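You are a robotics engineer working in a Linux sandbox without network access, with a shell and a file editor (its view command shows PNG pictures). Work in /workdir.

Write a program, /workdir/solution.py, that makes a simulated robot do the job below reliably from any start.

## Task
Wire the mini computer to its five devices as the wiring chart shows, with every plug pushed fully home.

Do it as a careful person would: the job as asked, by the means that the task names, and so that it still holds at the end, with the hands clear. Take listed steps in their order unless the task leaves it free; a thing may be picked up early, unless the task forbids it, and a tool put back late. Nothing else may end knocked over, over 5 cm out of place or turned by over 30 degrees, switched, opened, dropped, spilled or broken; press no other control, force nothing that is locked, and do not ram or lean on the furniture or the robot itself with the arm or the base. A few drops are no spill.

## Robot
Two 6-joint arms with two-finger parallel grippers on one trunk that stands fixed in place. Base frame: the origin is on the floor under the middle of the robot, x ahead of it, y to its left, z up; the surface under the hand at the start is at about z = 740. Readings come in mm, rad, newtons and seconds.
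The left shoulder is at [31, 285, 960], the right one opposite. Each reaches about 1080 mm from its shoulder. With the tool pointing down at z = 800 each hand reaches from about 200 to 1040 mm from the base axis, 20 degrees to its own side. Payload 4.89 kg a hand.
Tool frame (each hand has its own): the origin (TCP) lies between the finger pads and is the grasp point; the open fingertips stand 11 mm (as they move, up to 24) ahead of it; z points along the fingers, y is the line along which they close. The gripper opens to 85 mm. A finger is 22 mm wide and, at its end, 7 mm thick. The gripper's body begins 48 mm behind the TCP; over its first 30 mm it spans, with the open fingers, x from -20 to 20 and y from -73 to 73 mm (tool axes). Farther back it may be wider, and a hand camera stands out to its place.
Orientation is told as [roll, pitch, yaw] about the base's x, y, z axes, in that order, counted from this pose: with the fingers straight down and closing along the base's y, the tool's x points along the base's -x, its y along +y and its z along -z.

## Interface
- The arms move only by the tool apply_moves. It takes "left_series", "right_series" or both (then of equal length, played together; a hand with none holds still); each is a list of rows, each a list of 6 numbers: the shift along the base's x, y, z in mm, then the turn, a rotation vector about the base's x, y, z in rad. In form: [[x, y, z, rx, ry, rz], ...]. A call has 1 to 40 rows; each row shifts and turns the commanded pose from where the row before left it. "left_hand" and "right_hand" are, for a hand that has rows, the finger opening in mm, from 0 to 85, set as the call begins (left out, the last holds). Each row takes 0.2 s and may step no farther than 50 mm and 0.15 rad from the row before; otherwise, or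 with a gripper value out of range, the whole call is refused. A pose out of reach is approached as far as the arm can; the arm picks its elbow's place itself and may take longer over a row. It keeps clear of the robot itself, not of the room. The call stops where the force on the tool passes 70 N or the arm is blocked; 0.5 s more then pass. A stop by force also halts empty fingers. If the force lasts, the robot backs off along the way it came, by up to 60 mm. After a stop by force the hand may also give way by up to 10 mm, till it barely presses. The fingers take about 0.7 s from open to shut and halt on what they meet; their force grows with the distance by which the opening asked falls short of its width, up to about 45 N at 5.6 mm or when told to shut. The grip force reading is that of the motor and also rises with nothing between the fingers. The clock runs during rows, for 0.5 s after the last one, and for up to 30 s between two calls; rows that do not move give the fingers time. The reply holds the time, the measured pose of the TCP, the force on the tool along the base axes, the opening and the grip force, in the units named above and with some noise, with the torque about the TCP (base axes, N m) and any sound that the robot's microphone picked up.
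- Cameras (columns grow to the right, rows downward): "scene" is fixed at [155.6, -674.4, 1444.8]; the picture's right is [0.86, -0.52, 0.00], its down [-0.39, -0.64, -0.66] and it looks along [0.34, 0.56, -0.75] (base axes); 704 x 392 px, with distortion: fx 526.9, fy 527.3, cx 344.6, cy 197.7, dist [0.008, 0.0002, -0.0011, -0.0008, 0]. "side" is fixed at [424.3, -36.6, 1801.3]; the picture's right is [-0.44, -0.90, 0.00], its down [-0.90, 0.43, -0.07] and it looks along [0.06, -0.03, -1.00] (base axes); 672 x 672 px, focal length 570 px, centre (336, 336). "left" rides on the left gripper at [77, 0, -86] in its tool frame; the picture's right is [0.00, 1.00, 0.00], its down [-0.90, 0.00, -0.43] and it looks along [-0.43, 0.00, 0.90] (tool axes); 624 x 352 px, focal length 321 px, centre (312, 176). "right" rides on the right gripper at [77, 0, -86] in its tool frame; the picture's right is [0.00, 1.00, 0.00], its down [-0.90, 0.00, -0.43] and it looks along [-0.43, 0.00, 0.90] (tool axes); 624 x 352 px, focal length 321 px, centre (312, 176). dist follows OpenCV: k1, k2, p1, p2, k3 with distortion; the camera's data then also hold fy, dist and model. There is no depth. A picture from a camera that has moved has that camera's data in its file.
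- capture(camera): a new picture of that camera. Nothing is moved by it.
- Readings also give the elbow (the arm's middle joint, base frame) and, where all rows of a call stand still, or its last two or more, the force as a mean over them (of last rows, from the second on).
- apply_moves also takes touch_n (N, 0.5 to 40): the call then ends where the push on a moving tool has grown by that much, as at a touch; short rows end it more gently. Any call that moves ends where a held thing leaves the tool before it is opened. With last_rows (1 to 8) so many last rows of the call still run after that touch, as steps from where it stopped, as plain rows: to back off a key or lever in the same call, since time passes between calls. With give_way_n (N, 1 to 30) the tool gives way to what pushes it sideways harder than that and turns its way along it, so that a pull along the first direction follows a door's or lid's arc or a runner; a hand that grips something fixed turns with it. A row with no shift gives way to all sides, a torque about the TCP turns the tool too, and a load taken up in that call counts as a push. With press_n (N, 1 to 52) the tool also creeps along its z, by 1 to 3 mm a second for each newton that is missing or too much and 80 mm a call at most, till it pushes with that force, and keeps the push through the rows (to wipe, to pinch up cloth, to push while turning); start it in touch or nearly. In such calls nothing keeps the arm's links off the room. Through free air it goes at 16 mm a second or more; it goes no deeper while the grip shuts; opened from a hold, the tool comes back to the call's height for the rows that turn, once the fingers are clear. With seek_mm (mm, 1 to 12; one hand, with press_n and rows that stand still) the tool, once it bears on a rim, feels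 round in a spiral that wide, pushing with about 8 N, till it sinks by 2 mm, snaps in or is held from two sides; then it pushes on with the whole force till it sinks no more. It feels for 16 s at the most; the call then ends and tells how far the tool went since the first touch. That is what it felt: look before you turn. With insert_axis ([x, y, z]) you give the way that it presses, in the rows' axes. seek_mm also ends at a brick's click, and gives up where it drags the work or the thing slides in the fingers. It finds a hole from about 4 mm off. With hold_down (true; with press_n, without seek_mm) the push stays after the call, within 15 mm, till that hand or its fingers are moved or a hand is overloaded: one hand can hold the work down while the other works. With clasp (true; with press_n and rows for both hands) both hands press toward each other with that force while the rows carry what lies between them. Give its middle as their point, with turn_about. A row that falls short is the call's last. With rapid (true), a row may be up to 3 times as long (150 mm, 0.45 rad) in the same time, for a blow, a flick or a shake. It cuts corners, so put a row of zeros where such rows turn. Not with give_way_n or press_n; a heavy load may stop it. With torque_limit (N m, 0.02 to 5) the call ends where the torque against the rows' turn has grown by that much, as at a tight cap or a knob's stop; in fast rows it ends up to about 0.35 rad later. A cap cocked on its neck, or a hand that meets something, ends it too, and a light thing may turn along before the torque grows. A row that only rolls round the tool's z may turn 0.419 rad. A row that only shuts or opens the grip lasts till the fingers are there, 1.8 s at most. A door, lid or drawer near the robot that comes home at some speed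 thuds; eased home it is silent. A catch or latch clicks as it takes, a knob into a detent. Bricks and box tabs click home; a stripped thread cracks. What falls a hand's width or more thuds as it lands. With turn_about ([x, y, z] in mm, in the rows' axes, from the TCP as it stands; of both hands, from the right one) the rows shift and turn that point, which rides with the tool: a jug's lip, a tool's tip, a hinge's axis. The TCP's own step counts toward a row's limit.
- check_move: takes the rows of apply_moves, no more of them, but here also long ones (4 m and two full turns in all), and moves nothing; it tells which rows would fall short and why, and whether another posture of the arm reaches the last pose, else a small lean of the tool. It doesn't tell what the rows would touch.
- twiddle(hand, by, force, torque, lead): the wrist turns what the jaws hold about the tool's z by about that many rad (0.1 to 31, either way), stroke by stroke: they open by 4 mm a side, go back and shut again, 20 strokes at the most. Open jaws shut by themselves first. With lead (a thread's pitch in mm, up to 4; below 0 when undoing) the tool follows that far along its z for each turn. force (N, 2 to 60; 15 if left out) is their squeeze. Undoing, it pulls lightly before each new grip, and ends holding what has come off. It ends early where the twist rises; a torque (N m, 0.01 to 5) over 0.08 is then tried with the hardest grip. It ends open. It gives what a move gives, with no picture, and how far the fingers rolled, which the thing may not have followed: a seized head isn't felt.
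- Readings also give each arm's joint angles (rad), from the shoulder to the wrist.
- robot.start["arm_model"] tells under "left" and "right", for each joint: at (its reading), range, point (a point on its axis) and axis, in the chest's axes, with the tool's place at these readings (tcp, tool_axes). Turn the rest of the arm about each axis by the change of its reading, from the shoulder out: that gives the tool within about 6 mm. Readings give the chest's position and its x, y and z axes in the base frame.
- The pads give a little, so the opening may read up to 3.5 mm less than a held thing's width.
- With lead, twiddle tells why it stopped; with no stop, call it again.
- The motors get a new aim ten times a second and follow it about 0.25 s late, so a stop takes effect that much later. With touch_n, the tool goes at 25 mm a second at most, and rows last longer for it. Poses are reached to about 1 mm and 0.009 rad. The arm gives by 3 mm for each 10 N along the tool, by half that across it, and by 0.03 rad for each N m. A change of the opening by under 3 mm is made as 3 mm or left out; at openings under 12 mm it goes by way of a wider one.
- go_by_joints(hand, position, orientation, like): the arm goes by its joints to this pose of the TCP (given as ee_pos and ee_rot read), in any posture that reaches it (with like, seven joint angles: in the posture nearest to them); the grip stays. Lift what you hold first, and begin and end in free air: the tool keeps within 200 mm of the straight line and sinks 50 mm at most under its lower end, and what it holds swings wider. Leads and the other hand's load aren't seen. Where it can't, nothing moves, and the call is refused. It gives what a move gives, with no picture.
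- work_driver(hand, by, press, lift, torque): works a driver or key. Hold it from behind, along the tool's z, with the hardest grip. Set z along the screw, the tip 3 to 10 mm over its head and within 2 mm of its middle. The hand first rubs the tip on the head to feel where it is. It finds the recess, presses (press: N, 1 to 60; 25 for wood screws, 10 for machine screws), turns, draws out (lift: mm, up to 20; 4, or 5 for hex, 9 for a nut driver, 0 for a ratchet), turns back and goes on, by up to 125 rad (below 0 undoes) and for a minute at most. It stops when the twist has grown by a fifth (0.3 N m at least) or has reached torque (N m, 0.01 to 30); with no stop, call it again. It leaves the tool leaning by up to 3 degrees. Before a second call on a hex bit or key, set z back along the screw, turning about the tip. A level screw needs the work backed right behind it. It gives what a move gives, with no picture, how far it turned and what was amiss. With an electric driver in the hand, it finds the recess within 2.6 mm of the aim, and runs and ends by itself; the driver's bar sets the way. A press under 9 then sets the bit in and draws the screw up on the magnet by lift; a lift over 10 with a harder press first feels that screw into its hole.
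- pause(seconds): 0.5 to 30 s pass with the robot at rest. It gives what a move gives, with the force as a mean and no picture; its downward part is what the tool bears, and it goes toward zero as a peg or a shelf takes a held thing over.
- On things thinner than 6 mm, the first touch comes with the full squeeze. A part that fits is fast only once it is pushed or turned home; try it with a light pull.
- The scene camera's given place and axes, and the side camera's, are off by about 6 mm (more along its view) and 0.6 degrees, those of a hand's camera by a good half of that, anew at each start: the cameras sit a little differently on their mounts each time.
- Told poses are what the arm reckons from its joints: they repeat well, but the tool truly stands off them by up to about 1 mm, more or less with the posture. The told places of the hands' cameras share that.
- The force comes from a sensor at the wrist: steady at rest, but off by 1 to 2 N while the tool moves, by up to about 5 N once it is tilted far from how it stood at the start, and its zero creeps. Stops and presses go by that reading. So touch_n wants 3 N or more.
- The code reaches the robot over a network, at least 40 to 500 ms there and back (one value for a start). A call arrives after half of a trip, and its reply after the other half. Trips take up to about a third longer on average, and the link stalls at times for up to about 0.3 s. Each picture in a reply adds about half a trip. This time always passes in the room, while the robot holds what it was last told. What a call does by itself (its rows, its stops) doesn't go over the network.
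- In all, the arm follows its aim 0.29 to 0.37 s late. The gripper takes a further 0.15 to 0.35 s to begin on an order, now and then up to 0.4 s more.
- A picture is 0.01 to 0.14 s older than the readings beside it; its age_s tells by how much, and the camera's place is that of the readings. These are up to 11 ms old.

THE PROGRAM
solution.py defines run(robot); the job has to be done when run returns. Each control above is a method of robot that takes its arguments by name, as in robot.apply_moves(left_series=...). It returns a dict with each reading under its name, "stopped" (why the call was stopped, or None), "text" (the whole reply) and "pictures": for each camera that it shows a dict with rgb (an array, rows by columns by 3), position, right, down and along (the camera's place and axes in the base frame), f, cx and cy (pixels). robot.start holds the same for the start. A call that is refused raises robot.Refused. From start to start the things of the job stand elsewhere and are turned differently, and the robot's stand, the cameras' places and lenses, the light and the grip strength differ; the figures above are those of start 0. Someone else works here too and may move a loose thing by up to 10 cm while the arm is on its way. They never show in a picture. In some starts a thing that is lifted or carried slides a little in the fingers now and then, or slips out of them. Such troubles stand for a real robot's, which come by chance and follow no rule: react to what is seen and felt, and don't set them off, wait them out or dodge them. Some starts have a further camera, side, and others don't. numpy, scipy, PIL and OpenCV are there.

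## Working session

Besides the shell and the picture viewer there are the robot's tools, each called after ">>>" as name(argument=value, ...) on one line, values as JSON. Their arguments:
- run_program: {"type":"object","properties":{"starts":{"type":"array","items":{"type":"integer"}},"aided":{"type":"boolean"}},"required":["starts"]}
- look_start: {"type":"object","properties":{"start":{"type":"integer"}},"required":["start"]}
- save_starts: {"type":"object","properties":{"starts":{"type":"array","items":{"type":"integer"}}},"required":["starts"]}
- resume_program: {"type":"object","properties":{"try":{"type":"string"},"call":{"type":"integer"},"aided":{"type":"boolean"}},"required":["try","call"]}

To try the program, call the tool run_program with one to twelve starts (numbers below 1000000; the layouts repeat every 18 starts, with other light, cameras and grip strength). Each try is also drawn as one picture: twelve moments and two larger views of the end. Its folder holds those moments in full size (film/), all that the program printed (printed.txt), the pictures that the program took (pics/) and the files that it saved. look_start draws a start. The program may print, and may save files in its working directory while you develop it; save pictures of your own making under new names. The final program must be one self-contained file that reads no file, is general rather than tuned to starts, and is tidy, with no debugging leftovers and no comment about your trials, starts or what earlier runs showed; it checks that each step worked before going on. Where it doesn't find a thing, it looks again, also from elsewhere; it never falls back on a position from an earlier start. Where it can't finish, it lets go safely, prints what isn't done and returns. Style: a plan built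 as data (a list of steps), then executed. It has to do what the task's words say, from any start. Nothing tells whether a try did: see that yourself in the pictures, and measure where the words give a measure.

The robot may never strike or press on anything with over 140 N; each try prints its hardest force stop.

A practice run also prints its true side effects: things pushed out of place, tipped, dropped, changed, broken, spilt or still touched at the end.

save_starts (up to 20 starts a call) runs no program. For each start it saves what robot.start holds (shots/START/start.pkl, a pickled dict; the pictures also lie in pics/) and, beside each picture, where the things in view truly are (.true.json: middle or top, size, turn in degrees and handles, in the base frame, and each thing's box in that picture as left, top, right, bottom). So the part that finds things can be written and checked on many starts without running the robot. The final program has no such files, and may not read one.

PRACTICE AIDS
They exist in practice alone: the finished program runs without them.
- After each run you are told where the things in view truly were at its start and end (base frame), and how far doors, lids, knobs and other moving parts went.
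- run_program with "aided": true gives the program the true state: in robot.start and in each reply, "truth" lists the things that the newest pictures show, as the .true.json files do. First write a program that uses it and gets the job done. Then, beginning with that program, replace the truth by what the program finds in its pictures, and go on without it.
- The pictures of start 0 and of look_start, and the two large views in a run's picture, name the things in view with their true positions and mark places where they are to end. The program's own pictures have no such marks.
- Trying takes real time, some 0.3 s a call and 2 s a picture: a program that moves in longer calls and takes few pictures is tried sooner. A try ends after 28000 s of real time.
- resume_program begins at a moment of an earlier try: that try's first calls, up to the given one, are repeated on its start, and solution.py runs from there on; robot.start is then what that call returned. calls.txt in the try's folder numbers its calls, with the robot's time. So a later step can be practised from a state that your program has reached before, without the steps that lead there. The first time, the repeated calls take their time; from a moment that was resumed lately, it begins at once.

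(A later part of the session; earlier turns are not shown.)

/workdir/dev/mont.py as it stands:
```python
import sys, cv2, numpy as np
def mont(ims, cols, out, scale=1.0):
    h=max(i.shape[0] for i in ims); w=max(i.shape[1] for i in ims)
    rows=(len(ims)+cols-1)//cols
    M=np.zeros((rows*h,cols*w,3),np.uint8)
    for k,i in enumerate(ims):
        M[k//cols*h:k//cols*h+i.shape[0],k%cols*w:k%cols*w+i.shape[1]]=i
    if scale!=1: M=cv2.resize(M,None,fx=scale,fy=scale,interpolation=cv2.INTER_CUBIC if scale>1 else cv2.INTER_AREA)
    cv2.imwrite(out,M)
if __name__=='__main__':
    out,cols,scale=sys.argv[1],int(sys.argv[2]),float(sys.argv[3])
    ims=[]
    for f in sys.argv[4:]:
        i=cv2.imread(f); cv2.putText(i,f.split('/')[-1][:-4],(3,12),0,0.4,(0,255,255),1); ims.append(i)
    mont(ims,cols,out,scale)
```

```bash
cd /workdir && cat src/b_plugs.py src/c_hand.py
```

```text
# ---------------------------------------------------------------- finding the plugs

def ramp(values, low, high):
    return np.clip((values - low) / (high - low), 0, 1)


def colour_maps(view, row):
    """For each lead's colour, how surely each pixel has it, judged against the table round it."""
    rgb = np.ascontiguousarray(view.picture["rgb"])
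    rows = int(np.clip(view.project(row.at(row.aside(view.position), 0, 0))[1], 10, view.size[1]))   # that show the table
    table = cv2.copyMakeBorder(rgb[:rows], 0, len(rgb) - rows, 0, 0, cv2.BORDER_REFLECT)
    window = int(32 * view.focal[0] / (view.position[2] - row.table)) * 2 + 1
    change = logs(cv2.GaussianBlur(rgb.astype(np.float32), (0, 0), 0.6)) - logs(cv2.medianBlur(table, min(window, 151)))
    r, g, b = np.moveaxis(change, 2, 0)
    light, bluer, greener = (r + g + b) / 3, b - r, g - (r + b) / 2
    maps = {"blue": ramp(bluer, 0.5, 0.85) * ramp(-greener, -0.3, -0.2),
            "green": ramp(greener, 0.16, 0.36),
            "red": ramp(-greener, 0.13, 0.3)}
    grey = 1 - np.maximum.reduce(list(maps.values()))
    maps["black"] = grey * ramp(-light + 1.5 * np.clip(bluer, -0.1, 0.1), 0.45, 0.9)
    maps["deep black"] = maps["black"] * ramp(-light, 0.85, 1.0)   # darker than the shadow beside a plug
    maps["white"] = grey * ramp(light + np.clip(bluer, -0.2, 0.2), 0.22, 0.48)
    return maps


@dataclass
class Plug:
    """A plug lying on the table: the middle of its body and the way its tip points."""
    lead: Lead
    centre: np.ndarray
    yaw: float
    score: float

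    def at(self, along, aside=0.0):
        return self.centre + heading(self.yaw) * along + leftward(self.yaw) * aside


def plug_outline(lead, u, v, slant, tail=10.0):
    """Signed distances from a lying plug's body and tail, as seen along slant (run per rise, in its own axes)."""
    body = np.full(u.shape, np.inf)
    for share in np.linspace(-0.9, 0.9, 7):
        rise = share * lead.height / 2
        width = lead.width * (np.sqrt(1 - share ** 2) if lead.round else 1)
        body = np.minimum(body, box_distance(u - rise * slant[0], v - rise * slant[1], BODY, width, 1.0))
    behind = -u - BODY / 2
    radius = np.interp(behind, [0, RELIEF, RELIEF + 1], [3.8, 2.8, CORD / 2]) * np.hypot(1, slant[1])
    return body, np.maximum.reduce([np.abs(v) - radius, -behind, behind - RELIEF - tail])


def plug_pattern(lead, slant, scale, seated):
    """Weights that sum to about 1 on a plug of the lead's colour and stay small on a cord or a broad patch.

    Of a seated plug only the rear half counts: the rest is seen against its device.
    """
    u, v = np.meshgrid(ticks(36, scale), ticks(24, scale))
    body, tail = plug_outline(lead, u, v, slant)
    if seated:
        outline = np.minimum(body, tail)
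        weights = np.clip(-0.5 - outline, -1, 1) * (outline < 5) * (u < -2) * (u > -BODY)
        return (weights / weights[weights > 0].sum()).astype(np.float32)
    inside = ramp(-body, -0.5, 1.0)
    trailing = ramp(-tail, -0.5, 0.5) * (body > 1)
    pin = (u > 0) & (u < BODY / 2 + lead.pin + 2) & (np.abs(v) < lead.hole[0] / 2 + 1)   # shiny: it may have any colour
    around = ramp(body, 0.0, 1.5) * (body < 5) * (tail > 1.5) * ~pin
    ahead = (u > 0) & (body > 2) & (np.abs(v) < 3.5) & ~pin
    parts = ((0.75, inside), (0.25, trailing), (-0.55, around), (-0.15, ahead))
    return sum(weight * part / part.sum() for weight, part in parts).astype(np.float32)


def fit_plug(view, evidence, lead, centre, yaws, reach, scale, seated=False):
    """The best place and heading for a plug within reach of centre."""
    sight = view.position - centre
    fits = []
    for yaw in yaws:
        slant = -np.array([sight @ heading(yaw), sight @ leftward(yaw)]) / sight[2]
        patch = view.sample(grid(centre, heading(yaw), leftward(yaw), 36 + reach, 24 + reach, scale), evidence)
        score, offset = peak(cv2.matchTemplate(patch, plug_pattern(lead, slant, scale, seated), cv2.TM_CCORR))
        fits.append(Plug(lead, centre + (heading(yaw) * offset[0] + leftward(yaw) * offset[1]) / scale, yaw, score))
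    return max(fits, key=lambda plug: plug.score)


def find_plugs(view, evidence, lead, points):
    """All that looks like a plug of this lead on a level grid of points, the likeliest first."""
    blobs = cv2.GaussianBlur(view.sample(points, evidence) * view.shows(points), (0, 0), 4)
    found = []
    for _ in range(8):
        row, column = np.unravel_index(np.argmax(blobs), blobs.shape)
        if blobs[row, column] < 0.4:
            break
        plug = fit_plug(view, evidence, lead, points[row, column], deg(np.arange(-180, 180, 12)), 12, 1)
        plug = fit_plug(view, evidence, lead, plug.centre, plug.yaw + deg(np.arange(-8, 9, 1.0)), 3, 2)
        cv2.circle(blobs, (int(column), int(row)), 15, 0, -1)
        if view.shows([plug.at(-BODY), plug.at(BODY / 2 + 3)]).all():
            found.append(plug)
    distinct = []
    for plug in sorted(found, key=lambda plug: -plug.score):
        if all(np.linalg.norm(plug.centre - other.centre) > 16 for other in distinct):
            distinct.append(plug)
    return distinct


def trace_cord(view, evidence, plug):
    """Places 6 mm apart along a plug's cord, each with the heading toward the plug, as far as it is seen."""
    place, yaw = plug.at(-BODY / 2 - RELIEF), plug.yaw
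    turns, lengths = deg(np.arange(-24, 25, 3)), np.arange(2, 15)[:, None]
    course = []
    while len(course) < 20 and view.shows(place):
        rays = np.array([place - heading(yaw + turn) * lengths for turn in turns])
        support = view.sample(rays, evidence).mean(axis=1) - 0.2 * np.abs(turns)
        if support.max() < 0.25:
            break
        yaw += turns[np.argmax(support)]
        place = place - 6 * heading(yaw)
        course.append((place, yaw))
    return course


# ---------------------------------------------------------------- moving a hand

FINGERS_DOWN = np.diag([-1.0, 1.0, -1.0])
CAMERA, SIGHT = np.array([77.0, 0.0, -86.0]), np.array([-0.43, 0.0, 0.903])   # in the tool's frame
TIP, FINGER_WIDTH, FINGER_THICKNESS = 24.4, 22.0, 7.0   # TIP: how far nearly shut fingers reach beyond the TCP
HULL = np.array([(x, side * y, z) for side in (-1, 1) for x, y, z in (
    (-11, 20, TIP), (11, 20, TIP), (-19, 40, -25), (19, 40, -25), (-20, 73, -48), (20, 73, -48),
    (-38, 30, -85), (100, 25, -70))], float)
CRUISE = 100.0   # the TCP's height over the table at which the fingers clear all cords


class Setback(Exception):
    """A step did not work out this time."""


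@dataclass
class Pose:
    position: np.ndarray
    axes: np.ndarray

    def moved(self, shift):
        return Pose(self.position + shift, self.axes)

    def at_height(self, z):
        return self.moved(UP * (z - self.position[2]))

    def point(self, local):
        return self.position + np.asarray(local) @ self.axes.T

    def step_to(self, other):
        return np.append(other.position - self.position, Rotation.from_matrix(other.axes @ self.axes.T).as_rotvec())


def tool_axes(tilt, yaw):
    """The tool's axes with the fingers leaning ahead by tilt, along the heading yaw."""
    return Rotation.from_euler("yz", [-tilt, yaw]).as_matrix() @ FINGERS_DOWN


def viewing_pose(target, distance, tilt, yaw):
    axes = tool_axes(tilt, yaw)
    return Pose(target - axes @ (CAMERA + distance * SIGHT), axes)


def fingertip_pose(spot, tilt, yaw):
    """The pose with the middle of the fingertips over spot, and their lowest corner at its height."""
    axes = tool_axes(tilt, yaw)
    return Pose(spot + UP * FINGER_WIDTH / 2 * abs(np.sin(tilt)) - axes[:, 2] * TIP, axes)


class Hand:
    """One arm with its gripper and camera, and the row and sockets as this arm has measured them."""

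    def __init__(self, robot, name):
        self.robot, self.name = robot, name
        self.side = 1 if name == "left" else -1
        self.reading = robot.start
        self.mount = np.zeros(6)
        self.row = None
        self.sightings = []
        self.sockets = {}
        self.heard_snap = False

    @property
    def pose(self):
        turn = Rotation.from_euler("xyz", self.reading[f"{self.name}_ee_rot"]).as_matrix()
        return Pose(np.array(self.reading[f"{self.name}_ee_pos"], float), turn @ FINGERS_DOWN)

    @property
    def opening(self):
        return self.reading[f"{self.name}_opening"]

    @property
    def cruise(self):
        return (self.row.table if self.row else TABLE_GUESS) + CRUISE

    def look(self):
        return View(self.robot.capture(camera=self.name)["pictures"][self.name], self.mount)

    def steps(self, path):
        """Each move counts from the measured pose, so that errors don't add up."""
        return [start.step_to(end) for start, end in zip((self.pose,) + path, path)]

    def reaches(self, *path):
        rows = [step.tolist() for step in self.steps(path)]
        return "would fall short" not in self.robot.check_move(**{f"{self.name}_series": rows})["text"]

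    def play(self, rows, opening=None, **options):
        if opening is not None:
            options[f"{self.name}_hand"] = float(opening)
        self.reading = self.robot.apply_moves(**{f"{self.name}_series": rows}, **options)
        self.heard_snap |= "snap" in str(self.reading.get("heard"))
        return self.reading["stopped"]

    def move(self, *path, pace=40.0, opening=None, **options):
        """Go through the poses at pace mm a row; tells whether the last one was reached."""
        rows = []
        for step in self.steps(path):
            count = int(max(np.linalg.norm(step[:3]) / pace, np.linalg.norm(step[3:]) / 0.12)) + 1
            rows += [(step / count).tolist()] * count
        stopped = any(self.play(rows[first:first + 40], opening, **options) for first in range(0, len(rows), 40))
        miss = self.pose.step_to(path[-1])
        return not stopped and np.linalg.norm(miss[:3]) < 6 and np.linalg.norm(miss[3:]) < 0.06

    def travel(self, goal, opening=85):
        """Go to a pose in free air, crossing the table well above the leads."""
        ends = [pose.at_height(max(pose.position[2], self.cruise)) for pose in (self.pose, goal)]
        return self.move(*ends, goal, pace=32, opening=opening)

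    def grip(self, opening):
        self.play([[0.0] * 6] * 4, opening)

    def press(self, force):
        """Push toward the devices with that force. The push lasts: ease it off by a press of 1 N."""
        self.play([[0.0] * 6] * 7, press_n=force, insert_axis=heading(self.row.yaw).tolist())

    def let_go(self):
        """Open the fingers a little and draw them up from among the cords, without pulling at one."""
        for shift in (0, 10, -20, 10):
            if self.row is None or self.pose.position[2] > self.cruise - 6:
                return
            self.grip(min(max(self.opening, 8) + 9, 85))
            lifted = self.pose.moved(UP * 20 + leftward(self.row.yaw) * shift)
            self.move(lifted, lifted.at_height(self.cruise).moved(-heading(self.row.yaw) * 15), pace=10, touch_n=6)

    def park(self):
        pose = Pose(np.array([450.0, self.side * 600.0, 1030.0]), tool_axes(0, 0))
        if np.linalg.norm(pose.position - self.pose.position) > 10:
            self.travel(pose)
```

```bash
cd /workdir && cat src/c2_survey.py src/d_row.py
```

```text
# ---------------------------------------------------------------- looking over the table

WIDE, CLOSE = 360.0, 250.0   # the camera's heights over the table


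class Survey:
    """A look down at the leads from over a place on the table."""

    def __init__(self, hand, place, height):
        self.row = row = hand.row
        axes = tool_axes(deg(-12), row.yaw)
        hand.travel(Pose(row.at(row.aside(place), max(row.before(place), 80), height) - axes @ CAMERA, axes))
        self.view = hand.look()
        self.maps = colour_maps(self.view, row)
        self.points = grid(row.at(row.aside(place), 175, CORD), heading(row.yaw), leftward(row.yaw), 165, 340, 1)

    def plugs(self, lead):
        points = self.points + UP * (lead.height / 2 - CORD)
        return [plug for plug in find_plugs(self.view, self.maps[lead.colour], lead, points) if plug.score > 0.5]

    def course(self, plug):
        return trace_cord(self.view, self.maps[plug.lead.colour], plug)

    def things(self, but=None):
        """How surely each pixel shows a plug or a cord, leaving out one plug and its nearest stretch of cord."""
        maps = dict(self.maps)
        if but:
            lead, project = but.lead, self.view.project
            front, back, half = BODY / 2 + lead.pin, -BODY / 2, lead.width / 2
            outline = [but.at(front, half), but.at(back, half), but.at(back - RELIEF),
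                       but.at(back, -half), but.at(front, -half)]
            cord = [but.at(back - RELIEF)] + [place for place, _ in self.course(but)]
            scale = self.view.focal[0] / (self.view.position[2] - but.centre[2])
            rest = np.ones(maps["black"].shape, np.uint8)
            cv2.fillConvexPoly(rest, np.rint(project(outline)).astype(np.int32), 0)
            cv2.polylines(rest, [np.rint(project(cord)).astype(np.int32)], False, 0, int(CORD * scale))
            away = cv2.distanceTransform(rest, cv2.DIST_L2, 3) / scale
            maps["black"] = np.where(away < 6, maps["deep black"], maps["black"])
            maps[lead.colour] = maps[lead.colour] * (away > 3)
        return np.maximum.reduce([maps[lead.colour] for lead in CHART])

    def bare_spots(self, wanted, things):
        """Places with room for a plug, the roomiest and the nearest to wanted first."""
        taken = (self.view.sample(self.points, things) > 0.5) | ~self.view.shows(self.points)
        taken = cv2.dilate(taken.astype(np.uint8), np.ones((1, 45), np.uint8), borderValue=1)
        room = cv2.distanceTransform(1 - taken, cv2.DIST_L2, 3)[::8, ::8].ravel()
        spots = self.points[::8, ::8].reshape(-1, 3) - UP * CORD
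        cost = np.linalg.norm(spots - wanted, axis=1) - 6 * np.minimum(room, 28)
        return [spots[k] for k in np.argsort(cost) if room[k] > 14 and 45 < self.row.before(spots[k]) < 230]

    def crosses(self, things, start, end):
        """Whether anything lies on the straight way from start to end."""
        way = np.linspace(start, end, 100)[None] + UP * 2 * CORD
        return bool((self.view.sample(way, things) > 0.9).any())


# ---------------------------------------------------------------- measuring the row of devices

@dataclass
class Row:
    """The upright plane of the devices' fronts. centre is the computer's middle socket."""
    centre: np.ndarray
    yaw: float

    @property
    def table(self):
        return self.centre[2] - SOCKET_HEIGHT

    def at(self, aside, before=0.0, height=SOCKET_HEIGHT):
        return self.centre + leftward(self.yaw) * aside - heading(self.yaw) * before + UP * (height - SOCKET_HEIGHT)

    def aside(self, points):
        return (points - self.centre) @ leftward(self.yaw)

    def before(self, points):
        return (self.centre - points) @ heading(self.yaw)

    def clear_of(self, pose, margin=3.0):
        return self.before(pose.point(HULL)).min() > margin


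def adjust(row, table, sightings):
    """The camera's mount, the row and the sockets that best explain the sightings (socket, picture, pixel, place)."""
    first = {socket: place for socket, _, _, place in sightings if socket[1] != COMPUTER}

    def unpack(values):
        fitted = Row(values[6:9], values[9])
        sockets = {(lead, COMPUTER): fitted.at(port_offset(lead)) for lead in CHART}
        sockets.update({socket: fitted.at(*place) for socket, place in zip(first, values[10:].reshape(-1, 3))})
        return values[:6], fitted, sockets

    def misfit(values):
        mount, fitted, sockets = unpack(values)
        pixels = [(View(picture, mount).project(sockets[socket]) - pixel) / 0.5 for socket, picture, pixel, _ in sightings]
        in_line = (values[10:].reshape(-1, 3)[:, 1:] - [0, SOCKET_HEIGHT]) / 1.5
        return np.concatenate(pixels + [mount[:3] / [3, 3, 6], mount[3:] / 0.005, [(fitted.table - table) / 0.15], in_line.ravel()])

    start = np.concatenate([np.zeros(6), row.centre, [row.yaw]]
                           + [[row.aside(place), 0, SOCKET_HEIGHT] for place in first.values()])
    return unpack(least_squares(misfit, start, loss="soft_l1", x_scale="jac").x)


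def sight_ports(view, row):
    """The computer's sockets that a picture shows, as (socket, picture, pixel, place)."""
    found = [(lead,) + find_socket(view, lead, COMPUTER, row.at(port_offset(lead)), row.yaw, (18, 20)) for lead in CHART]
    return [((lead, COMPUTER), view.picture, view.project(place), place) for lead, score, place in found if score > 0.55]


def hue(rgb):
    r, g, b = logs(np.median(np.reshape(rgb, (-1, 3)), axis=0))
    return np.array([b - r, g - (r + b) / 2])


def sight_devices(view, row, side):
    """The devices' sockets that a picture shows on one side of the computer."""
    ahead = side * row.aside(view.position)
    near, far = max(ahead - 120, port_offset(CHART[0]) + PORT_PITCH), ahead + 120
    middle = side * (near + far) / 2
    cast = hue(view.sample(grid(row.at(middle, 40, 0), leftward(row.yaw), heading(row.yaw), 80, 25, 0.5)))
    found = []
    for lead in CHART:
        score, place = find_socket(view, lead, lead.device, row.at(middle), row.yaw, ((far - near) / 2, 5))
        case = hue(view.sample(grid(place, leftward(row.yaw), UP, *FRAME, 1)[10:-10, 12:-12])) - cast
        found.append((lead, score - 0.3 * np.linalg.norm(case - 0.75 * hue(lead.case)), place))
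    return [((lead, lead.device), view.picture, view.project(place), place) for lead, score, place in found
            if score > 0.48 and not any(better > score and np.linalg.norm(other - place) < FRAME[0] for _, better, other in found)]


def find_row(job):
    """Look ahead from several places till the computer's sockets are seen."""
    for ahead, aside in ((440, 130), (440, 320), (520, 150), (380, 130)):
        for name in job.hands:
            hand = job.use(name)
            hand.travel(Pose(np.array([ahead, hand.side * aside, 930.0]), tool_axes(deg(30), 0)))
            score, centre, yaw = find_computer(hand.look())
            if score > 0.62:
                job.row = Row(centre, yaw)
                return
    raise Setback("the computer is not in view")


def feel_table(hand):
    """The table's height, by a light touch on a bare spot."""
    row = hand.row
    survey = Survey(hand, row.at(hand.side * 100, 150), WIDE)
    for spot in survey.bare_spots(row.at(hand.side * 100, 70, 0), survey.things())[:60:20]:
        hand.travel(fingertip_pose(spot + UP * 20, 0, row.yaw), opening=8)
        touched = not hand.move(hand.pose.moved(-UP * 35), pace=1.5, touch_n=4)
        table = hand.pose.point([0, 0, TIP])[2]
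        hand.move(hand.pose.at_height(hand.cruise))
        if touched:
            return table
    raise Setback("the table was not felt")


def calibrate(job, name):
    """Calibrate a hand's camera on the computer's sockets, seen from several sides, and on the table's height."""
    hand = job.use(name)
    hand.row = job.row
    pictures = []

    def settle(table):
        hand.sightings = [one for picture in pictures for one in sight_ports(View(picture, hand.mount), hand.row)]
        if len(hand.sightings) >= 6:
            hand.mount, hand.row, hand.sockets = adjust(hand.row, table, hand.sightings)

    for distance, tilt, turn in ((230, 25, 35), (210, 35, 0), (230, 25, -35), (240, 5, 0),
                                 (260, 30, 20), (260, 15, -20), (190, 20, 0), (280, 20, 0)):
        hand.travel(viewing_pose(hand.row.centre, distance, deg(tilt), hand.row.yaw + deg(turn)))
        pictures.append(hand.look().picture)
        if len(pictures) >= 4:
            settle(hand.row.table)
            settle(hand.row.table)
            if len(hand.sightings) >= 16:
                break
    if len(hand.sightings) < 12:
        raise Setback("the computer's sockets are not seen well")
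    settle(feel_table(hand))
    job.row = hand.row
    print(name, hand.mount, hand.row.centre, len(hand.sightings))  # DEV


def find_devices(job):
    """Look along the row on both sides of the computer till each device's socket has been seen twice."""
    seen = {name: [] for name in job.hands}
    for distance, tilt, offsets in ((215, 25, (150, 220, 290, 360)), (185, 35, (130, 190, 250, 310, 370, 430)),
                                    (250, 15, (170, 250, 330, 410, 490))):
        for name in reversed(job.hands):
            hand = job.use(name)
            for aside in offsets:
                hand.travel(viewing_pose(hand.row.at(hand.side * aside), distance, deg(tilt), hand.row.yaw))
                seen[name] += sight_devices(hand.look(), hand.row, hand.side)
            confirmed = [one for one in seen[name]
                         if sum(other[0] == one[0] and np.linalg.norm(other[3] - one[3]) < 6 for other in seen[name]) > 1]
            hand.mount, hand.row, hand.sockets = adjust(hand.row, hand.row.table, hand.sightings + confirmed)
            print(name, hand.mount, hand.row.centre, {k[0]: v for k, v in hand.sockets.items() if k[1] != COMPUTER})  # DEV
        if all(job.server(lead) for lead in CHART):
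            return
```

```bash
cd /workdir && cat src/e_wire.py
```

```text
# ---------------------------------------------------------------- taking a plug

TILT = deg(15)       # of the fingers at a socket: it keeps the gripper's body off the devices
GAP = 3.5            # between each open finger and what it is to take
ON_BODY = BODY / 2 - 5 - FINGER_WIDTH / 2      # the fingers' places along a plug: 5 mm short of its front,
ON_RELIEF = -BODY / 2 - 1 - FINGER_WIDTH / 2   # or right behind its body


@dataclass
class Grip:
    """A way to take a lying lead: a spot on the table, the tool's heading and lean, and the width of what lies there."""
    spot: np.ndarray
    yaw: float
    tilt: float
    width: float

    @property
    def pose(self):
        return fingertip_pose(self.spot + UP * 0.8, self.tilt, self.yaw)

    def possible(self, hand):
        return (abs(wrap(self.yaw - hand.row.yaw)) < deg(115) and hand.row.clear_of(self.pose)
                and hand.reaches(self.pose.at_height(hand.cruise), self.pose))

    def variants(self):
        """This grip, then others on the same spot for where it is out of reach."""
        return [self] + [Grip(self.spot, self.yaw + turn, deg(tilt), self.width)
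                         for turn in (0, np.pi) for tilt in (0, -10, 10, -20, 25)]

    def clutter(self, survey, things):
        """A measure of what else would come between the fingers, or under them."""
        half = self.width / 2 + GAP
        points = grid(self.spot + UP * 2 * CORD, heading(self.yaw), leftward(self.yaw),
                      FINGER_WIDTH / 2 + 2, half + FINGER_THICKNESS + 1, 2)
        weight = np.where(np.abs((points - self.spot) @ leftward(self.yaw)) < half, 1.0, 0.4)
        return float((weight * (survey.view.sample(points, things) > 0.8)).sum() / 4)


@dataclass
class Hold:
    """A lead in the fingers: the tool's lean, its heading from the plug's, and the plug's front in the tool's frame."""
    lead: Lead
    tilt: float
    turn: float
    front: np.ndarray

    def pose(self, front, yaw):
        axes = tool_axes(self.tilt, yaw + self.turn)
        return Pose(front - axes @ self.front, axes)


def grips(plug, course, table):
    """Ways to take the plug: by its body as it goes into a socket, by its strain relief, and along its cord."""
    places = [(plug.at(ON_BODY), plug.yaw, TILT, plug.lead.width), (plug.at(ON_RELIEF), plug.yaw, 0.0, 2 * CORD)]
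    places += [(place, yaw, 0.0, CORD) for place, yaw in course[1:10:2]]
    return [Grip(np.append(place[:2], table), yaw, tilt, width) for place, yaw, tilt, width in places]


def inspect(hand, plug):
    """Look at the plug from close above and place it anew."""
    survey = Survey(hand, plug.at(-25), CLOSE)
    view, evidence = survey.view, survey.maps[plug.lead.colour]
    seen = fit_plug(view, evidence, plug.lead, plug.centre, plug.yaw + deg(np.arange(-30, 31, 5)), 14, 1)
    seen = fit_plug(view, evidence, plug.lead, seen.centre, seen.yaw + deg(np.arange(-4, 4.1, 0.5)), 2, 3)
    if seen.score < 0.5:
        raise Setback("the plug is not where it was")
    return seen, survey


def pick(hand, plug, grip, insist):
    """Lower the fingers round the lead and shut them. They stay open where they land on something, unless insist."""
    pose = grip.pose
    hand.travel(pose.moved(UP * 55), opening=grip.width + 2 * GAP)
    hand.move(pose, pace=4, touch_n=4)
    reached = pose.at_height(hand.pose.position[2])
    short = reached.position[2] - pose.position[2]
    print("   short", short)  # DEV
    if short > (6 if insist else 2.2):
        raise Setback("something is in the fingers' way")
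    hand.grip(0)
    print("   opening", hand.opening)  # DEV
    if hand.opening < 0.5:
        raise Setback("the fingers caught nothing")
    return Hold(plug.lead, grip.tilt, wrap(grip.yaw - plug.yaw), (plug.at(BODY / 2) - reached.position) @ pose.axes)


def carry(hand, goal, height):
    """Take the held plug to goal by way of that height; it ends early if the cord pulls or the plug slips out."""
    return hand.move(hand.pose.at_height(height), goal.at_height(height), goal, pace=10, touch_n=9)


def lay_ready(hand, hold, plug, survey):
    """Take the held plug to a bare spot near where it lay, pointing toward the devices, and let go of it."""
    row, lead = hand.row, hold.lead
    things = survey.things(but=plug)
    off = wrap(plug.yaw - row.yaw)
    yaw = row.yaw + (np.sign(off) * deg(80) if abs(hold.turn) > np.pi / 2 else off - np.clip(off, -1, 1) * 0.6)
    for spot in survey.bare_spots(plug.at(-25), things)[:200:4]:
        laid = Plug(lead, spot + UP * lead.height / 2, yaw, 1.0)
        goal = hold.pose(laid.at(BODY / 2), yaw)
        later = Grip(spot - heading(row.yaw) * 15, yaw, TILT, lead.width)
        if row.clear_of(goal) and later.possible(hand):
            start, end = (np.append(pose.point([0, 0, TIP])[:2], row.table) for pose in (hand.pose, goal))
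            lift = 50 if survey.crosses(things, start, end) or hand.pose.position[2] > goal.position[2] + 10 else 6
            print("   lay ready", laid, "lift", lift)  # DEV
            carry(hand, goal.moved(UP * 5), goal.position[2] + lift)
            break
    hand.move(hand.pose.at_height(hold.pose(plug.centre, yaw).position[2]), pace=3, touch_n=4)
    hand.let_go()


# ---------------------------------------------------------------- seating a plug

PROBES = [(0.0, 0.0)] + [(radius * np.cos(angle), radius * np.sin(angle)) for radius, count in ((1.3, 6), (2.5, 12))
                         for angle in np.linspace(0, 2 * np.pi, count, endpoint=False)]


def press_home(hand, forces):
    """Press harder and harder till the plug snaps in, then once more: it snaps a little short of the bottom."""
    last = forces[0]
    for force in forces:
        if not hand.heard_snap:
            hand.press(last := force)
            print("   press", force, hand.pose.position[0], hand.heard_snap)  # DEV
    if hand.heard_snap:
        hand.press(last)
        print("   press again", hand.pose.position[0])  # DEV
    hand.press(1)


def insert(hand, hold, place):
    """Bring the held plug to the socket at place, feel for the hole and push. Tells whether the pin went in."""
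    row, lead = hand.row, hold.lead
    ahead = heading(row.yaw)

    def at_depth(depth, aside=0.0, up=0.0):
        return hold.pose(place + ahead * (depth - lead.pin) + leftward(row.yaw) * aside + UP * up, row.yaw)

    def depth():
        return lead.pin - row.before(hand.pose.point(hold.front))

    def check_hold():
        if hand.opening < lead.width - 3.5:
            raise Setback("the plug slipped out of the fingers")

    arrived = carry(hand, at_depth(-15), at_depth(-15).position[2] + 26)
    check_hold()
    if not arrived:
        return False
    hand.heard_snap = False
    hand.look()  # DEV
    back = -7.0
    for probe in PROBES:
        hand.move(at_depth(back), pace=4)
        hand.move(at_depth(back, *probe), at_depth(lead.pin + 3, *probe), pace=1.5, touch_n=4)
        touched = depth()
        hand.press(14)
        print("   probe", np.array(probe), touched, ">", depth(), hand.heard_snap)  # DEV
        check_hold()
        if hand.heard_snap or depth() > touched + 0.6:
            press_home(hand, (28, 40))
            return True
        hand.press(1)
        back = min(touched - 4, -4)
    hand.look()  # DEV
    hand.move(at_depth(-20), pace=4)
    return False


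def seat_gap(hand, socket):
    """How far the plug in a socket stands off the device's front, by a look from above; None if none is in it."""
    row, lead, place = hand.row, socket[0], hand.sockets[socket]
    for aside in (0, 40):
        survey = Survey(hand, place + leftward(row.yaw) * aside, CLOSE)
        plug = fit_plug(survey.view, survey.maps[lead.colour], lead, place - heading(row.yaw) * (BODY / 2 + 6),
                        [row.yaw], 12, 3, seated=True)
        gap = row.before(plug.at(BODY / 2))
        print("   seat", socket, "gap", gap, "off", row.aside(plug.centre) - row.aside(place), "score", plug.score)  # DEV
        if plug.score > 0.4 and abs(row.aside(plug.centre) - row.aside(place)) < 4 and gap < lead.pin + 1:
            return gap
    return None


def push_home(hand, place, gap):
    """Take a plug that is part way in by its strain relief, and push it home by its back. Tells whether it snapped."""
    row = hand.row
    pose = fingertip_pose(place + heading(row.yaw) * (ON_RELIEF - BODY / 2 - gap - 2) - UP * 8, TILT, row.yaw)
    hand.travel(pose.moved(UP * 45), opening=2 * CORD + 2 * GAP)
    hand.heard_snap = False
    if hand.move(pose, pace=4, touch_n=6):
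        hand.grip(0)
        if hand.opening > CORD / 2:
            press_home(hand, (28, 50))
    hand.let_go()
    return hand.heard_snap
```

```bash
cd /workdir && cat src/f_plan.py dev/tail.py dev/show.py dev/runlib.py
```

```text
# ---------------------------------------------------------------- the steps and the plan

class Job:
    """The hands, and what is known of the work."""

    def __init__(self, robot):
        self.hands = {name: Hand(robot, name) for name in ("left", "right")}
        self.row = None
        self.filled = set()   # sockets, as (lead, device), with their plug in
        self.home = {}        # those of them where it is pushed home, with the gap that was seen then
        self.done = False

    def use(self, name):
        """That hand, with the other one out of its way."""
        for other in self.hands:
            if other != name:
                self.hands[other].park()
        return self.hands[name]

    def server(self, lead):
        """The name of the hand on whose side the lead's device stands."""
        return next((name for name, hand in self.hands.items() if (lead, lead.device) in hand.sockets), None)


def ends(lead):
    return [(lead, COMPUTER), (lead, lead.device)]


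def confirm(job, hand, socket, snapped=False):
    """Look at a socket, push its plug home unless it has just snapped in or has stayed put, and note how it stands."""
    gap, known = seat_gap(hand, socket), job.home.pop(socket, None)
    home = gap is not None and (gap < 3.5 if snapped else known is not None and gap < known + 2)
    if gap is not None and not home:
        snapped = push_home(hand, hand.sockets[socket], max(gap, 0))
        gap = seat_gap(hand, socket)
        home = gap is not None and gap < (3.5 if snapped else 1.0)
    job.filled.discard(socket)
    if gap is not None:
        job.filled.add(socket)
    if home:
        job.home[socket] = gap


def choose_plug(job, hand, lead):
    """A loose plug of the lead, the socket that it is to go to, and the survey that shows it."""
    row = hand.row
    empty = sorted((socket for socket in ends(lead) if socket not in job.filled),
                   key=lambda socket: row.aside(hand.sockets[socket]))
    seated = [hand.sockets[socket] - heading(row.yaw) * BODY / 2 for socket in ends(lead) if socket in job.filled]
    middle = np.mean([row.aside(hand.sockets[socket]) for socket in ends(lead)])
    best = []
    for aside, before in ((0, 150), (150, 240), (-150, 240), (200, 110), (-200, 110)):
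        survey = Survey(hand, row.at(middle + hand.side * aside, before), WIDE)
        project = survey.view.project
        plugs = [plug for plug in survey.plugs(lead)
                 if all(np.linalg.norm(project(plug.centre) - project(place)) > 16 for place in seated)][:len(empty)]
        print("  survey", plugs)  # DEV
        if len(plugs) > len(best):
            best, shown = sorted(plugs, key=lambda plug: row.aside(plug.centre)), survey
        if len(best) == len(empty):
            break
    if not best:
        raise Setback("no loose plug is in view")
    # Left goes to left and right to right; first the plug that moves away from its mate.
    outward = [side * (row.aside(hand.sockets[empty[k]]) - row.aside(best[k].centre)) for k, side in ((0, -1), (-1, 1))]
    k = 0 if outward[0] > outward[1] else -1
    return best[k], empty[k], shown


def handle_plug(job, hand, lead, tried):
    """Seat one plug of the lead, or lay it where it can be taken. tried lists the grips used since the last success."""
    plug, socket, wide = choose_plug(job, hand, lead)
    plug, close = inspect(hand, plug)
    things = close.things(but=plug)
    choices = grips(plug, close.course(plug), hand.row.table)
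    costs = [grip.clutter(close, things) + (20 + 6 * k + 12 * len(tried)) * (k > 0) + 35 * tried.count(k)
             for k, grip in enumerate(choices)]
    print("   inspect", plug, "clutter", [round(grip.clutter(close, things)) for grip in choices])  # DEV
    k, grip = next(((k, grip) for k in np.argsort(costs) for grip in choices[k].variants() if grip.possible(hand)), (0, None))
    if grip is None:
        raise Setback("the plug lies out of reach")
    print("   grip", k, "tilt", np.degrees(grip.tilt), "turn", np.degrees(wrap(grip.yaw - plug.yaw)))  # DEV
    tried.append(k)
    hold = pick(hand, plug, grip, insist=len(tried) > 3)
    if grip is choices[0] and -1.5 < hand.opening - lead.width < 1.0 and insert(hand, hold, hand.sockets[socket]):
        snapped = hand.heard_snap
        hand.let_go()
        confirm(job, hand, socket, snapped)
        print("seated" if socket in job.home else "setback: not home", socket)  # DEV
        if socket in job.filled:
            tried.clear()
    else:
        lay_ready(hand, hold, plug, wide)


def connect(job, lead):
    """Put both plugs of a lead in."""
    if job.server(lead) is None or job.filled.issuperset(ends(lead)):
        return
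    hand = job.use(job.server(lead))
    tried = []
    for _ in range(12):
        try:
            handle_plug(job, hand, lead, tried)
        except Setback as setback:
            print(f"{lead.colour} lead: {setback}")
            hand.let_go()
        if job.filled.issuperset(ends(lead)):
            return


def review(job):
    """Look at every socket: later work may have pulled at a plug."""
    for lead in sorted(filter(job.server, CHART), key=job.server):
        for socket in ends(lead):
            confirm(job, job.use(job.server(lead)), socket)
    job.done = len(job.home) == 2 * len(CHART)


# The screen's lead comes first: it spans the widest, so its cord stays near the devices and off the other plugs.
# The deep loops follow from the inside outward.
ORDER = [next(lead for lead in CHART if lead.port == port) for port in ("SCREEN", "DISK", "SOUND", "POWER", "NETWORK")]
PREPARATION = [(find_row,), (calibrate, "left"), (calibrate, "right"), (find_devices,)]
ROUND = [(connect, lead) for lead in ORDER] + [(review,)]
PLAN = PREPARATION + 3 * ROUND   # a later round only makes good what the review has found wanting


def run(robot):
    job = Job(robot)
    for action, *arguments in PLAN:
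        try:
            action(job, *arguments)
        except (Setback, robot.Refused) as trouble:
            print(f"{action.__name__}: {trouble}")
            for hand in job.hands.values():
                hand.let_go()
            if (action, *arguments) in PREPARATION:
                break
        if job.done:
            break
    for hand in job.hands.values():
        hand.let_go()
        hand.park()
    missing = [f"{lead.colour} lead at the {device}" for each in CHART for lead, device in ends(each)
               if (lead, device) not in job.home]
    print("Not done: " + ", ".join(missing) if missing else "All ten plugs are home.")


# ================================================================ DEV ONLY
import builtins, pickle, time, traceback
np.set_printoptions(precision=1, suppress=True, linewidth=220)
_run = run
_text = open("log.txt", "w")
_calls = []


def print(*a):
    a = [round(float(x), 2) if isinstance(x, (float, np.floating)) else x for x in a]
    builtins.print(f"[{len(_calls)}]", *a, file=_text, flush=True)


Plug.__repr__ = lambda p: f"<{p.lead} {p.centre} {np.degrees(p.yaw):.0f}deg {p.score:.2f}>"


class _Spy:
    def __init__(self, robot):
        self._robot, self.start, self.Refused = robot, robot.start, robot.Refused

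    def __getattr__(self, name):
        def call(**kw):
            reply = getattr(self._robot, name)(**kw)
            keep = {k: v for k, v in reply.items() if k != "pictures"}
            keep["pictures"] = {c: {k: v for k, v in p.items() if k != "rgb"} for c, p in reply.get("pictures", {}).items()}
            import inspect as _i
            stack = [f.function for f in _i.stack(0)[1:7]]
            _calls.append(dict(name=name, args=kw, reply=keep, stack=stack, mounts={h.name: (h.mount, h.row and (h.row.centre, h.row.yaw)) for h in _hands}))
            stack = [f for f in stack if f not in ("play", "<genexpr>", "move")]
            if reply.get("stopped") and name != "check_move" and not (stack[0] in ("insert", "feel_table") and "as much as was asked" in reply["stopped"]):
                print("      stop:", "<".join(stack[:2]), reply["stopped"][:110])
            for line in reply.get("text", "").splitlines():
                if line.startswith("heard") and "snap" not in line:
                    print("      ", line)
            return reply
        return call


_hands = []
_init = Hand.__init__


def _new_init(self, *a):
    _init(self, *a)
    _hands.append(self)


Hand.__init__ = _new_init


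_insert = insert


def insert(hand, hold, socket):
    look = hand.look

    def spy_look():
        view = look()
        lead = hold.lead
        T = [t for t in _calls[-1]["reply"].get("truth", []) if t["name"].startswith(lead.colour) and "plug" in t["name"]]
        front = hand.pose.point(hold.front)
        if T:
            t = min(T, key=lambda t: np.linalg.norm(np.array(t["centre"]) - front))
            print("      true-believed", np.array(t["centre"]) + heading(deg(t["yaw"] + 90)) * (19 - lead.pin / 2) - front, "yaw", t["yaw"] + 90, "tilt", t["tilt"], "open", hand.opening)
        _calls[-1]["hold"] = (lead.colour, hold.front, socket)
        return view

    hand.look = spy_look
    try:
        return _insert(hand, hold, socket)
    finally:
        del hand.look


def run(robot):
    t0 = time.time()
    try:
        _run(_Spy(robot))
    except Exception:
        print(traceback.format_exc())
    pickle.dump(_calls, open("calls.pkl", "wb"))
    print("real", round(time.time() - t0), "sim", _hands[0].reading["time"], _hands[1].reading["time"])
    _text.close()
    lines = open("log.txt").read().splitlines()
    builtins.print(sum(" lead: " in l or "setback" in l for l in lines), "setbacks;", sum("lay ready" in l for l in lines), "lays;",
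                   sum("probe" in l for l in lines), "probes;", *[l[:120] for l in lines[-2:]])
exec(open('/workdir/dev/runlib.py').read())
# usage: show.py cols scale run:n[,n..][:m] ...   (m = add colour maps, c = crop)
cols,scale=int(sys.argv[1]),float(sys.argv[2]); ims=[]
for a in sys.argv[3:]:
    p=a.split(':'); run=glob.glob(f'/workdir/runs/{p[0].replace("/","_start")}')[0]; cs=captures(run); fl=p[2] if len(p)>2 else ''
    for part in p[1].split(','):
        if '-' in part:
            lo,hi=map(int,part.split('-')); sel=[c for c in cs if lo<=c['n']<=hi and ('s' not in fl or c['stack'][1]=='__init__') and ('i' not in fl or c['stack'][1]=='inspect')]
        else: sel=[min(cs,key=lambda c:abs(c['n']-int(part)))]
        for c in sel:
            v=c['view']; im=[v.picture['rgb'][:,:,::-1]]
            if 'm' in fl: im.append(paint(colour_maps(v,c['row'])))
            for i in im:
                if 'c' in fl: i=i[20:260,192:432]
                ims.append(label(i[::-1,::-1].copy(),f"{p[0]}:{c['n']}"))
mont(ims,cols,'/workdir/tmp/m.png',scale)
import sys,pickle,glob,os
sys.path.insert(0,'/workdir/dev')
from mont import mont
exec(''.join(open(f).read() for f in sorted(glob.glob('/workdir/src/*.py'),key=lambda f:os.path.basename(f).replace('c2_','cz_'))))
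np.set_printoptions(precision=1,suppress=True,linewidth=200)
def captures(run):
    """dicts: n (call number), view, row, hand, stack, truth, reading (last move's reply)"""
    C=pickle.load(open(f'{run}/calls.pkl','rb'))
    files=[f for f in sorted(glob.glob(f'{run}/pics/*.png'),key=lambda f:int(os.path.basename(f).split('_')[0])) if not os.path.basename(f).startswith('000_')]
    out=[];k=0;last=None
    for n,c in enumerate(C,1):
        if c['name']=='apply_moves': last=c['reply']
        if c['name']!='capture': continue
        h=c['args']['camera']; p=dict(c['reply']['pictures'][h]); p['rgb']=cv2.imread(files[k])[:,:,::-1].copy(); k+=1
        m,r=c['mounts'].get(h,(np.zeros(6),None))
        out.append(dict(n=n,view=View(p,m),row=Row(*r) if r else None,hand=h,stack=c['stack'],truth=c['reply'].get('truth',[]),reading=last,file=files[k-1]))
    return out
COL=dict(red=(0,0,255),green=(0,255,0),blue=(255,80,0),white=(255,255,255),black=(160,0,160))
def paint(M):
    return np.clip(sum(M[k][...,None]*np.array(c,np.float32) for k,c in COL.items()),0,255).astype(np.uint8)
def true_plugs(c,lead):
    return [Plug(lead,np.array(t['centre'])+heading(deg(t['yaw']+90))*(5-lead.pin/2),deg(t['yaw']+90),t['tilt']) for t in c['truth'] if t['name'].startswith(lead.colour) and 'plug' in t['name']]
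def label(i,t):
    i=np.ascontiguousarray(i); cv2.putText(i,str(t),(3,14),0,0.5,(0,255,255),1); return i
```

```bash
cd /workdir && cut -c1-175 runs/012_start40/log.txt | grep -v "press again\|press 28.*True" | tail -n +8 | head -190
```

```text
[59]    short -0.94
[60]    opening 20.9
[62]       true-believed [-0.2 -0.4 -0.2] yaw 0.0 tilt 90 open 20.9
[65]    probe [0. 0.] 1.78 > 4.39 False
[72]    seat (red, 'screen') gap 0.08 off -0.23 score 0.96
[72] seated (red, 'screen')
[74]   survey [<red [ 499.7 -140.3  746.1] 31deg 0.94>]
[76]    inspect <red [ 499.8 -140.8  746.1] 31deg 0.95> clutter [0, 0, 0, 0, 0, 0, 0]
[77]    grip 0 tilt 15.0 turn 0.0
[79]    short -0.54
[80]    opening 21.2
[82]       true-believed [ 0.3  0.3 -0.7] yaw 0.0 tilt 90 open 21.2
[85]    probe [0. 0.] 1.1 > 2.61 False
[92]    seat (red, 'computer') gap -0.59 off -0.51 score 0.95
[92] seated (red, 'computer')
[94]   survey [<white [494.9  19.6 745.6] 8deg 0.75>, <white [500.3 -65.5 745.6] 6deg 0.65>]
[96]    inspect <white [500.4 -66.4 745.6] 4deg 0.62> clutter [105, 56, 12, 0, 0, 0, 7]
[97]    grip 3 tilt 0.0 turn 6.0
[99]    short 0.58
[100]    opening 3.2
[101]    lay ready <white [447.  -40.1 745.6] 2deg 1.00> lift 6
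[103]       stop: lay_ready<handle_plug stopped in row 2 (right hand): the force on the tool changed by as much as was asked; the commanded pose now l
[107]   survey [<white [447.7 -38.1 745.6] 10deg 0.81>, <white [495.   19.3 745.6] 7deg 0.77>]
[109]    inspect <white [446.9 -39.1 745.6] 8deg 0.86> clutter [0, 0, 0, 3, 17, 33, 29]
[110]    grip 0 tilt 15.0 turn 0.0
[112]    short 0.66
[113]    opening 16.7
[115]       true-believed [-0.1  0.2  0. ] yaw 0.0 tilt 90 open 16.7
[118]    probe [0. 0.] 2.88 > 4.46 False
[125]    seat (white, 'disk') gap -1.92 off -0.24 score 0.93
[125] seated (white, 'disk')
[127]   survey [<white [493.8  17.8 745.6] 16deg 0.78>]
[129]    inspect <white [494.   16.2 745.6] 14deg 0.87> clutter [0, 1, 0, 0, 0, 0, 0]
[130]    grip 0 tilt 15.0 turn 0.0
[132]    short 0.86
[133]    opening 16.7
[135]       true-believed [-0.6 -0.4  0.3] yaw 0.0 tilt 90 open 16.7
[138]    probe [0. 0.] 0.65 > 5.1 False
[145]    seat (white, 'computer') gap 0.25 off -0.23 score 0.65
[145] seated (white, 'computer')
[147]   survey [<green [ 410.6 -312.   745.6] 13deg 0.94>, <green [ 390.  -230.9  745.6] 12deg 0.69>]
[149]    inspect <green [ 390.4 -230.9  745.6] 13deg 0.73> clutter [74, 10, 0, 0, 0, 0, 0]
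[150]    grip 2 tilt 0.0 turn 0.0
[152]    short 0.18
[153]    opening 3.2
[161]    lay ready <green [ 471.  -273.   745.6] 5deg 1.00> lift 50
[167]   survey [<green [ 414.6 -313.7  745.6] 14deg 0.93>, <green [ 433.8 -275.5  745.6] -9deg 0.78>]
[169]    inspect <green [ 433.6 -275.8  745.6] -9deg 0.80> clutter [92, 2, 0, 0, 0, 0, 0]
[170]    grip 1 tilt 0.0 turn 0.0
[172]    short 0.58
[173]    opening 7.9
[181]    lay ready <green [ 495.  -257.   745.6] -4deg 1.00> lift 50
[187]   survey [<green [ 494.9 -256.6  745.6] -4deg 0.94>, <green [ 424.4 -319.   745.6] 8deg 0.94>]
[189]    inspect <green [ 494.9 -257.   745.6] -4deg 0.95> clutter [0, 0, 0, 5, 66, 67, 11]
[190]    grip 0 tilt 15.0 turn 0.0
[192]    short -0.34
[193]    opening 10.8
[195]       true-believed [-0.4  0.1 -0.3] yaw 1.0 tilt 90 open 10.8
[198]    probe [0. 0.] 2.05 > 10.14 False
[205]    seat (green, 'computer') gap 1.35 off -0.64 score 0.97
[205] seated (green, 'computer')
[207]   survey [<green [ 459.8 -348.6  745.6] -23deg 0.94>]
[209]    inspect <green [ 460.3 -349.1  745.6] -22deg 0.96> clutter [16, 0, 0, 0, 0, 0, 0]
[210]    grip 0 tilt 15.0 turn 0.0
[212]    short 0.26
[213]    opening 10.8
[215]       true-believed [-1.  -0.4 -0.3] yaw -1.0 tilt 90 open 10.8
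[218]    probe [0. 0.] 6.08 > 10.36 False
[219]    press 28 531.3 False
[220]    press 40 536.9 False
[225]    seat (green, 'speaker') gap 3.28 off -0.39 score 0.81
[227]       stop: push_home<confirm stopped in row 12 (right hand): the force on the tool changed by as much as was asked; the commanded pose now 
[231]    seat (green, 'speaker') gap 2.79 off -0.4 score 0.82
[231] setback: not home (green, 'speaker')
[234]   survey [<black [395.3 -25.7 745.3] -5deg 0.80>, <black [370.8 -40.4 745.3] -149deg 0.70>]
[236]    inspect <black [395.6 -26.1 745.3] -6deg 0.84> clutter [17, 27, 1, 0, 0, 0, 0]
[237]    grip 0 tilt 15.0 turn 0.0
[239]       stop: pick<handle_plug stopped in row 13 (left hand): the force on the tool changed by as much as was asked; the commanded pose now l
[239]    short 11.1
[239] black lead: something is in the fingers' way
[243]   survey [<black [395.5 -25.5 745.3] -5deg 0.81>, <black [371.2 -39.9 745.3] -150deg 0.72>]
[245]    inspect <black [395.8 -26.4 745.3] -6deg 0.83> clutter [19, 35, 2, 0, 0, 0, 0]
[246]    grip 2 tilt 0.0 turn 0.0
[248]       stop: pick<handle_plug stopped in row 14 (left hand): the force on the tool changed by as much as was asked; the commanded pose now l
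[248]    short 3.81
[248] black lead: something is in the fingers' way
[252]   survey [<black [394.8 -24.9 745.3] -5deg 0.82>, <black [372.5 -44.7 745.3] 16deg 0.74>]
[254]    inspect <black [395.6 -26.  745.3] -6deg 0.87> clutter [24, 4, 0, 0, 0, 0, 0]
[255]    grip 1 tilt 0.0 turn 0.0
[257]       stop: pick<handle_plug stopped in row 14 (left hand): the force on the tool changed by as much as was asked; the commanded pose now l
[257]    short 4.11
[257] black lead: something is in the fingers' way
[261]   survey [<black [395.5 -25.4 745.3] -6deg 0.84>, <black [374.  -49.6 745.3] 12deg 0.75>]
[263]    inspect <black [395.9 -25.7 745.3] -6deg 0.89> clutter [2, 0, 0, 0, 0, 0, 0]
[264]    grip 0 tilt 15.0 turn 0.0
[266]       stop: pick<handle_plug stopped in row 14 (left hand): the force on the tool changed by as much as was asked; the commanded pose now l
[266]    short 3.9
[267]    opening 11.5
[269]       true-believed [-0.7 -0.7  0.7] yaw -2.0 tilt 90 open 11.5
[272]    probe [0. 0.] 4.34 > 8.09 False
[279]    seat (black, 'power supply') gap -0.1 off -0.09 score 0.75
[279] seated (black, 'power supply')
[281]   survey [<black [391.5 -58.6 745.3] -5deg 0.86>]
[283]    inspect <black [391.6 -59.  745.3] -6deg 0.90> clutter [12, 2, 0, 0, 0, 0, 0]
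[284]    grip 0 tilt 15.0 turn 0.0
[286]       stop: pick<handle_plug stopped in row 14 (left hand): the force on the tool changed by as much as was asked; the commanded pose now l
[286]    short 6.6
[286] black lead: something is in the fingers' way
[290]   survey [<black [397.5 -60.1 745.3] -51deg 0.84>]
[292]    inspect <black [397.8 -60.7 745.3] -51deg 0.86> clutter [6, 0, 0, 0, 0, 0, 0]
[293]    grip 1 tilt 0.0 turn 0.0
[295]    short 0.81
[296]    opening 7.9
[297]    lay ready <black [383.1 -43.  745.3] -20deg 1.00> lift 6
[303]   survey [<black [381.7 -49.  745.3] -52deg 0.85>]
[305]    inspect <black [381.5 -49.3 745.3] -52deg 0.89> clutter [0, 0, 0, 0, 0, 0, 0]
[306]    grip 0 tilt 15.0 turn 0.0
[308]    short -0.0
[309]    opening 12.1
[311]       true-believed [-0.7  0.5  1.4] yaw 0.0 tilt 90 open 12.1
[314]    probe [0. 0.] 4.24 > 10.37 True
[320]    seat (black, 'computer') gap -0.85 off 0.17 score 0.92
[320] seated (black, 'computer')
[322]   survey [<blue [461.7 227.5 745.8] 19deg 0.86>, <blue [487.6 147.4 745.8] 19deg 0.86>]
[324]    inspect <blue [488.2 147.2 745.8] 18deg 0.93> clutter [0, 0, 0, 0, 4, 17, 38]
[325]    grip 0 tilt 15.0 turn 0.0
[327]    short 0.5
[328]    opening 14.8
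[330]       true-believed [-0.7  0.5  1.2] yaw 0.0 tilt 90 open 14.8
[333]    probe [0. 0.] 6.11 > 10.1 False
[340]    seat (blue, 'computer') gap -1.36 off -0.03 score 0.97
[340] seated (blue, 'computer')
[342]   survey [<blue [462.7 226.2 745.8] 39deg 0.88>]
[344]    inspect <blue [463.1 225.7 745.8] 38deg 0.93> clutter [0, 0, 0, 0, 0, 0, 0]
[345]    grip 0 tilt 15.0 turn 0.0
[347]    short -0.5
[348]    opening 15.1
[350]       true-believed [-0.9  0.2  0.8] yaw 0.0 tilt 90 open 14.8
[353]    probe [0. 0.] 3.0 > 9.49 False
[360]    seat (blue, 'router') gap -1.46 off 0.02 score 0.96
[360] seated (blue, 'router')
[362]    seat (black, 'computer') gap -0.5 off 0.2 score 0.87
[364]    seat (black, 'power supply') gap -0.52 off 0.31 score 0.77
[366]    seat (blue, 'computer') gap -1.27 off 0.17 score 0.96
[368]    seat (blue, 'router') gap -1.23 off 0.25 score 0.96
[371]    seat (red, 'computer') gap -0.98 off -1.14 score 0.96
[373]    seat (red, 'screen') gap 0.14 off -0.21 score 0.97
[375]    seat (green, 'computer') gap 1.27 off -0.43 score 0.96
[377]    seat (green, 'speaker') gap 3.3 off -0.55 score 0.82
[379]       stop: push_home<confirm stopped in row 12 (right hand): the force on the tool changed by as much as was asked; the commanded pose now 
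[383]    seat (green, 'speaker') gap 2.42 off -0.2 score 0.85
[385]    seat (white, 'computer') gap 0.36 off 0.39 score 0.75
[387]    seat (white, 'disk') gap -0.4 off -0.1 score 0.95
[390]    seat (black, 'computer') gap -0.43 off 0.38 score 0.85
[392]    seat (black, 'power supply') gap -0.29 off 0.2 score 0.78
[394]    seat (blue, 'computer') gap -1.49 off 0.33 score 0.96
[396]    seat (blue, 'router') gap -1.15 off -0.1 score 0.96
[399]    seat (red, 'computer') gap -0.81 off -1.05 score 0.96
[401]    seat (red, 'screen') gap 0.24 off -0.06 score 0.97
[403]    seat (green, 'computer') gap 1.21 off -0.59 score 0.96
[405]    seat (green, 'speaker') gap 2.62 off -0.53 score 0.84
[407]       stop: push_home<confirm stopped in row 12 (right hand): the force on the tool changed by as much as was asked; the commanded pose now 
[411]    seat (green, 'speaker') gap 2.51 off -0.46 score 0.85
[413]    seat (white, 'computer') gap 0.45 off -0.0 score 0.74
[415]    seat (white, 'disk') gap -1.2 off 0.02 score 0.95
[418]    seat (black, 'computer') gap -0.88 off 0.2 score 0.86
[420]    seat (black, 'power supply') gap -0.29 off 0.23 score 0.76
[422]    seat (blue, 'computer') gap -1.35 off 0.12 score 0.96
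[424]    seat (blue, 'router') gap -1.32 off 0.18 score 0.96
[427]    seat (red, 'computer') gap -0.97 off -1.14 score 0.96
[429]    seat (red, 'screen') gap 0.42 off -0.29 score 0.97
[431]    seat (green, 'computer') gap 1.18 off -0.35 score 0.97
[433]    seat (green, 'speaker') gap 2.54 off -0.1 score 0.85
[435]       stop: push_home<confirm stopped in row 12 (right hand): the force on the tool changed by as much as was asked; the commanded pose now 
[439]    seat (green, 'speaker') gap 2.74 off -0.28 score 0.86
[441]    seat (white, 'computer') gap 0.45 off 0.09 score 0.74
[443]    seat (white, 'disk') gap -0.77 off -0.0 score 0.95
[444] Not done: green lead at the speaker
[444] real 1100 sim 877.8 914.6
```

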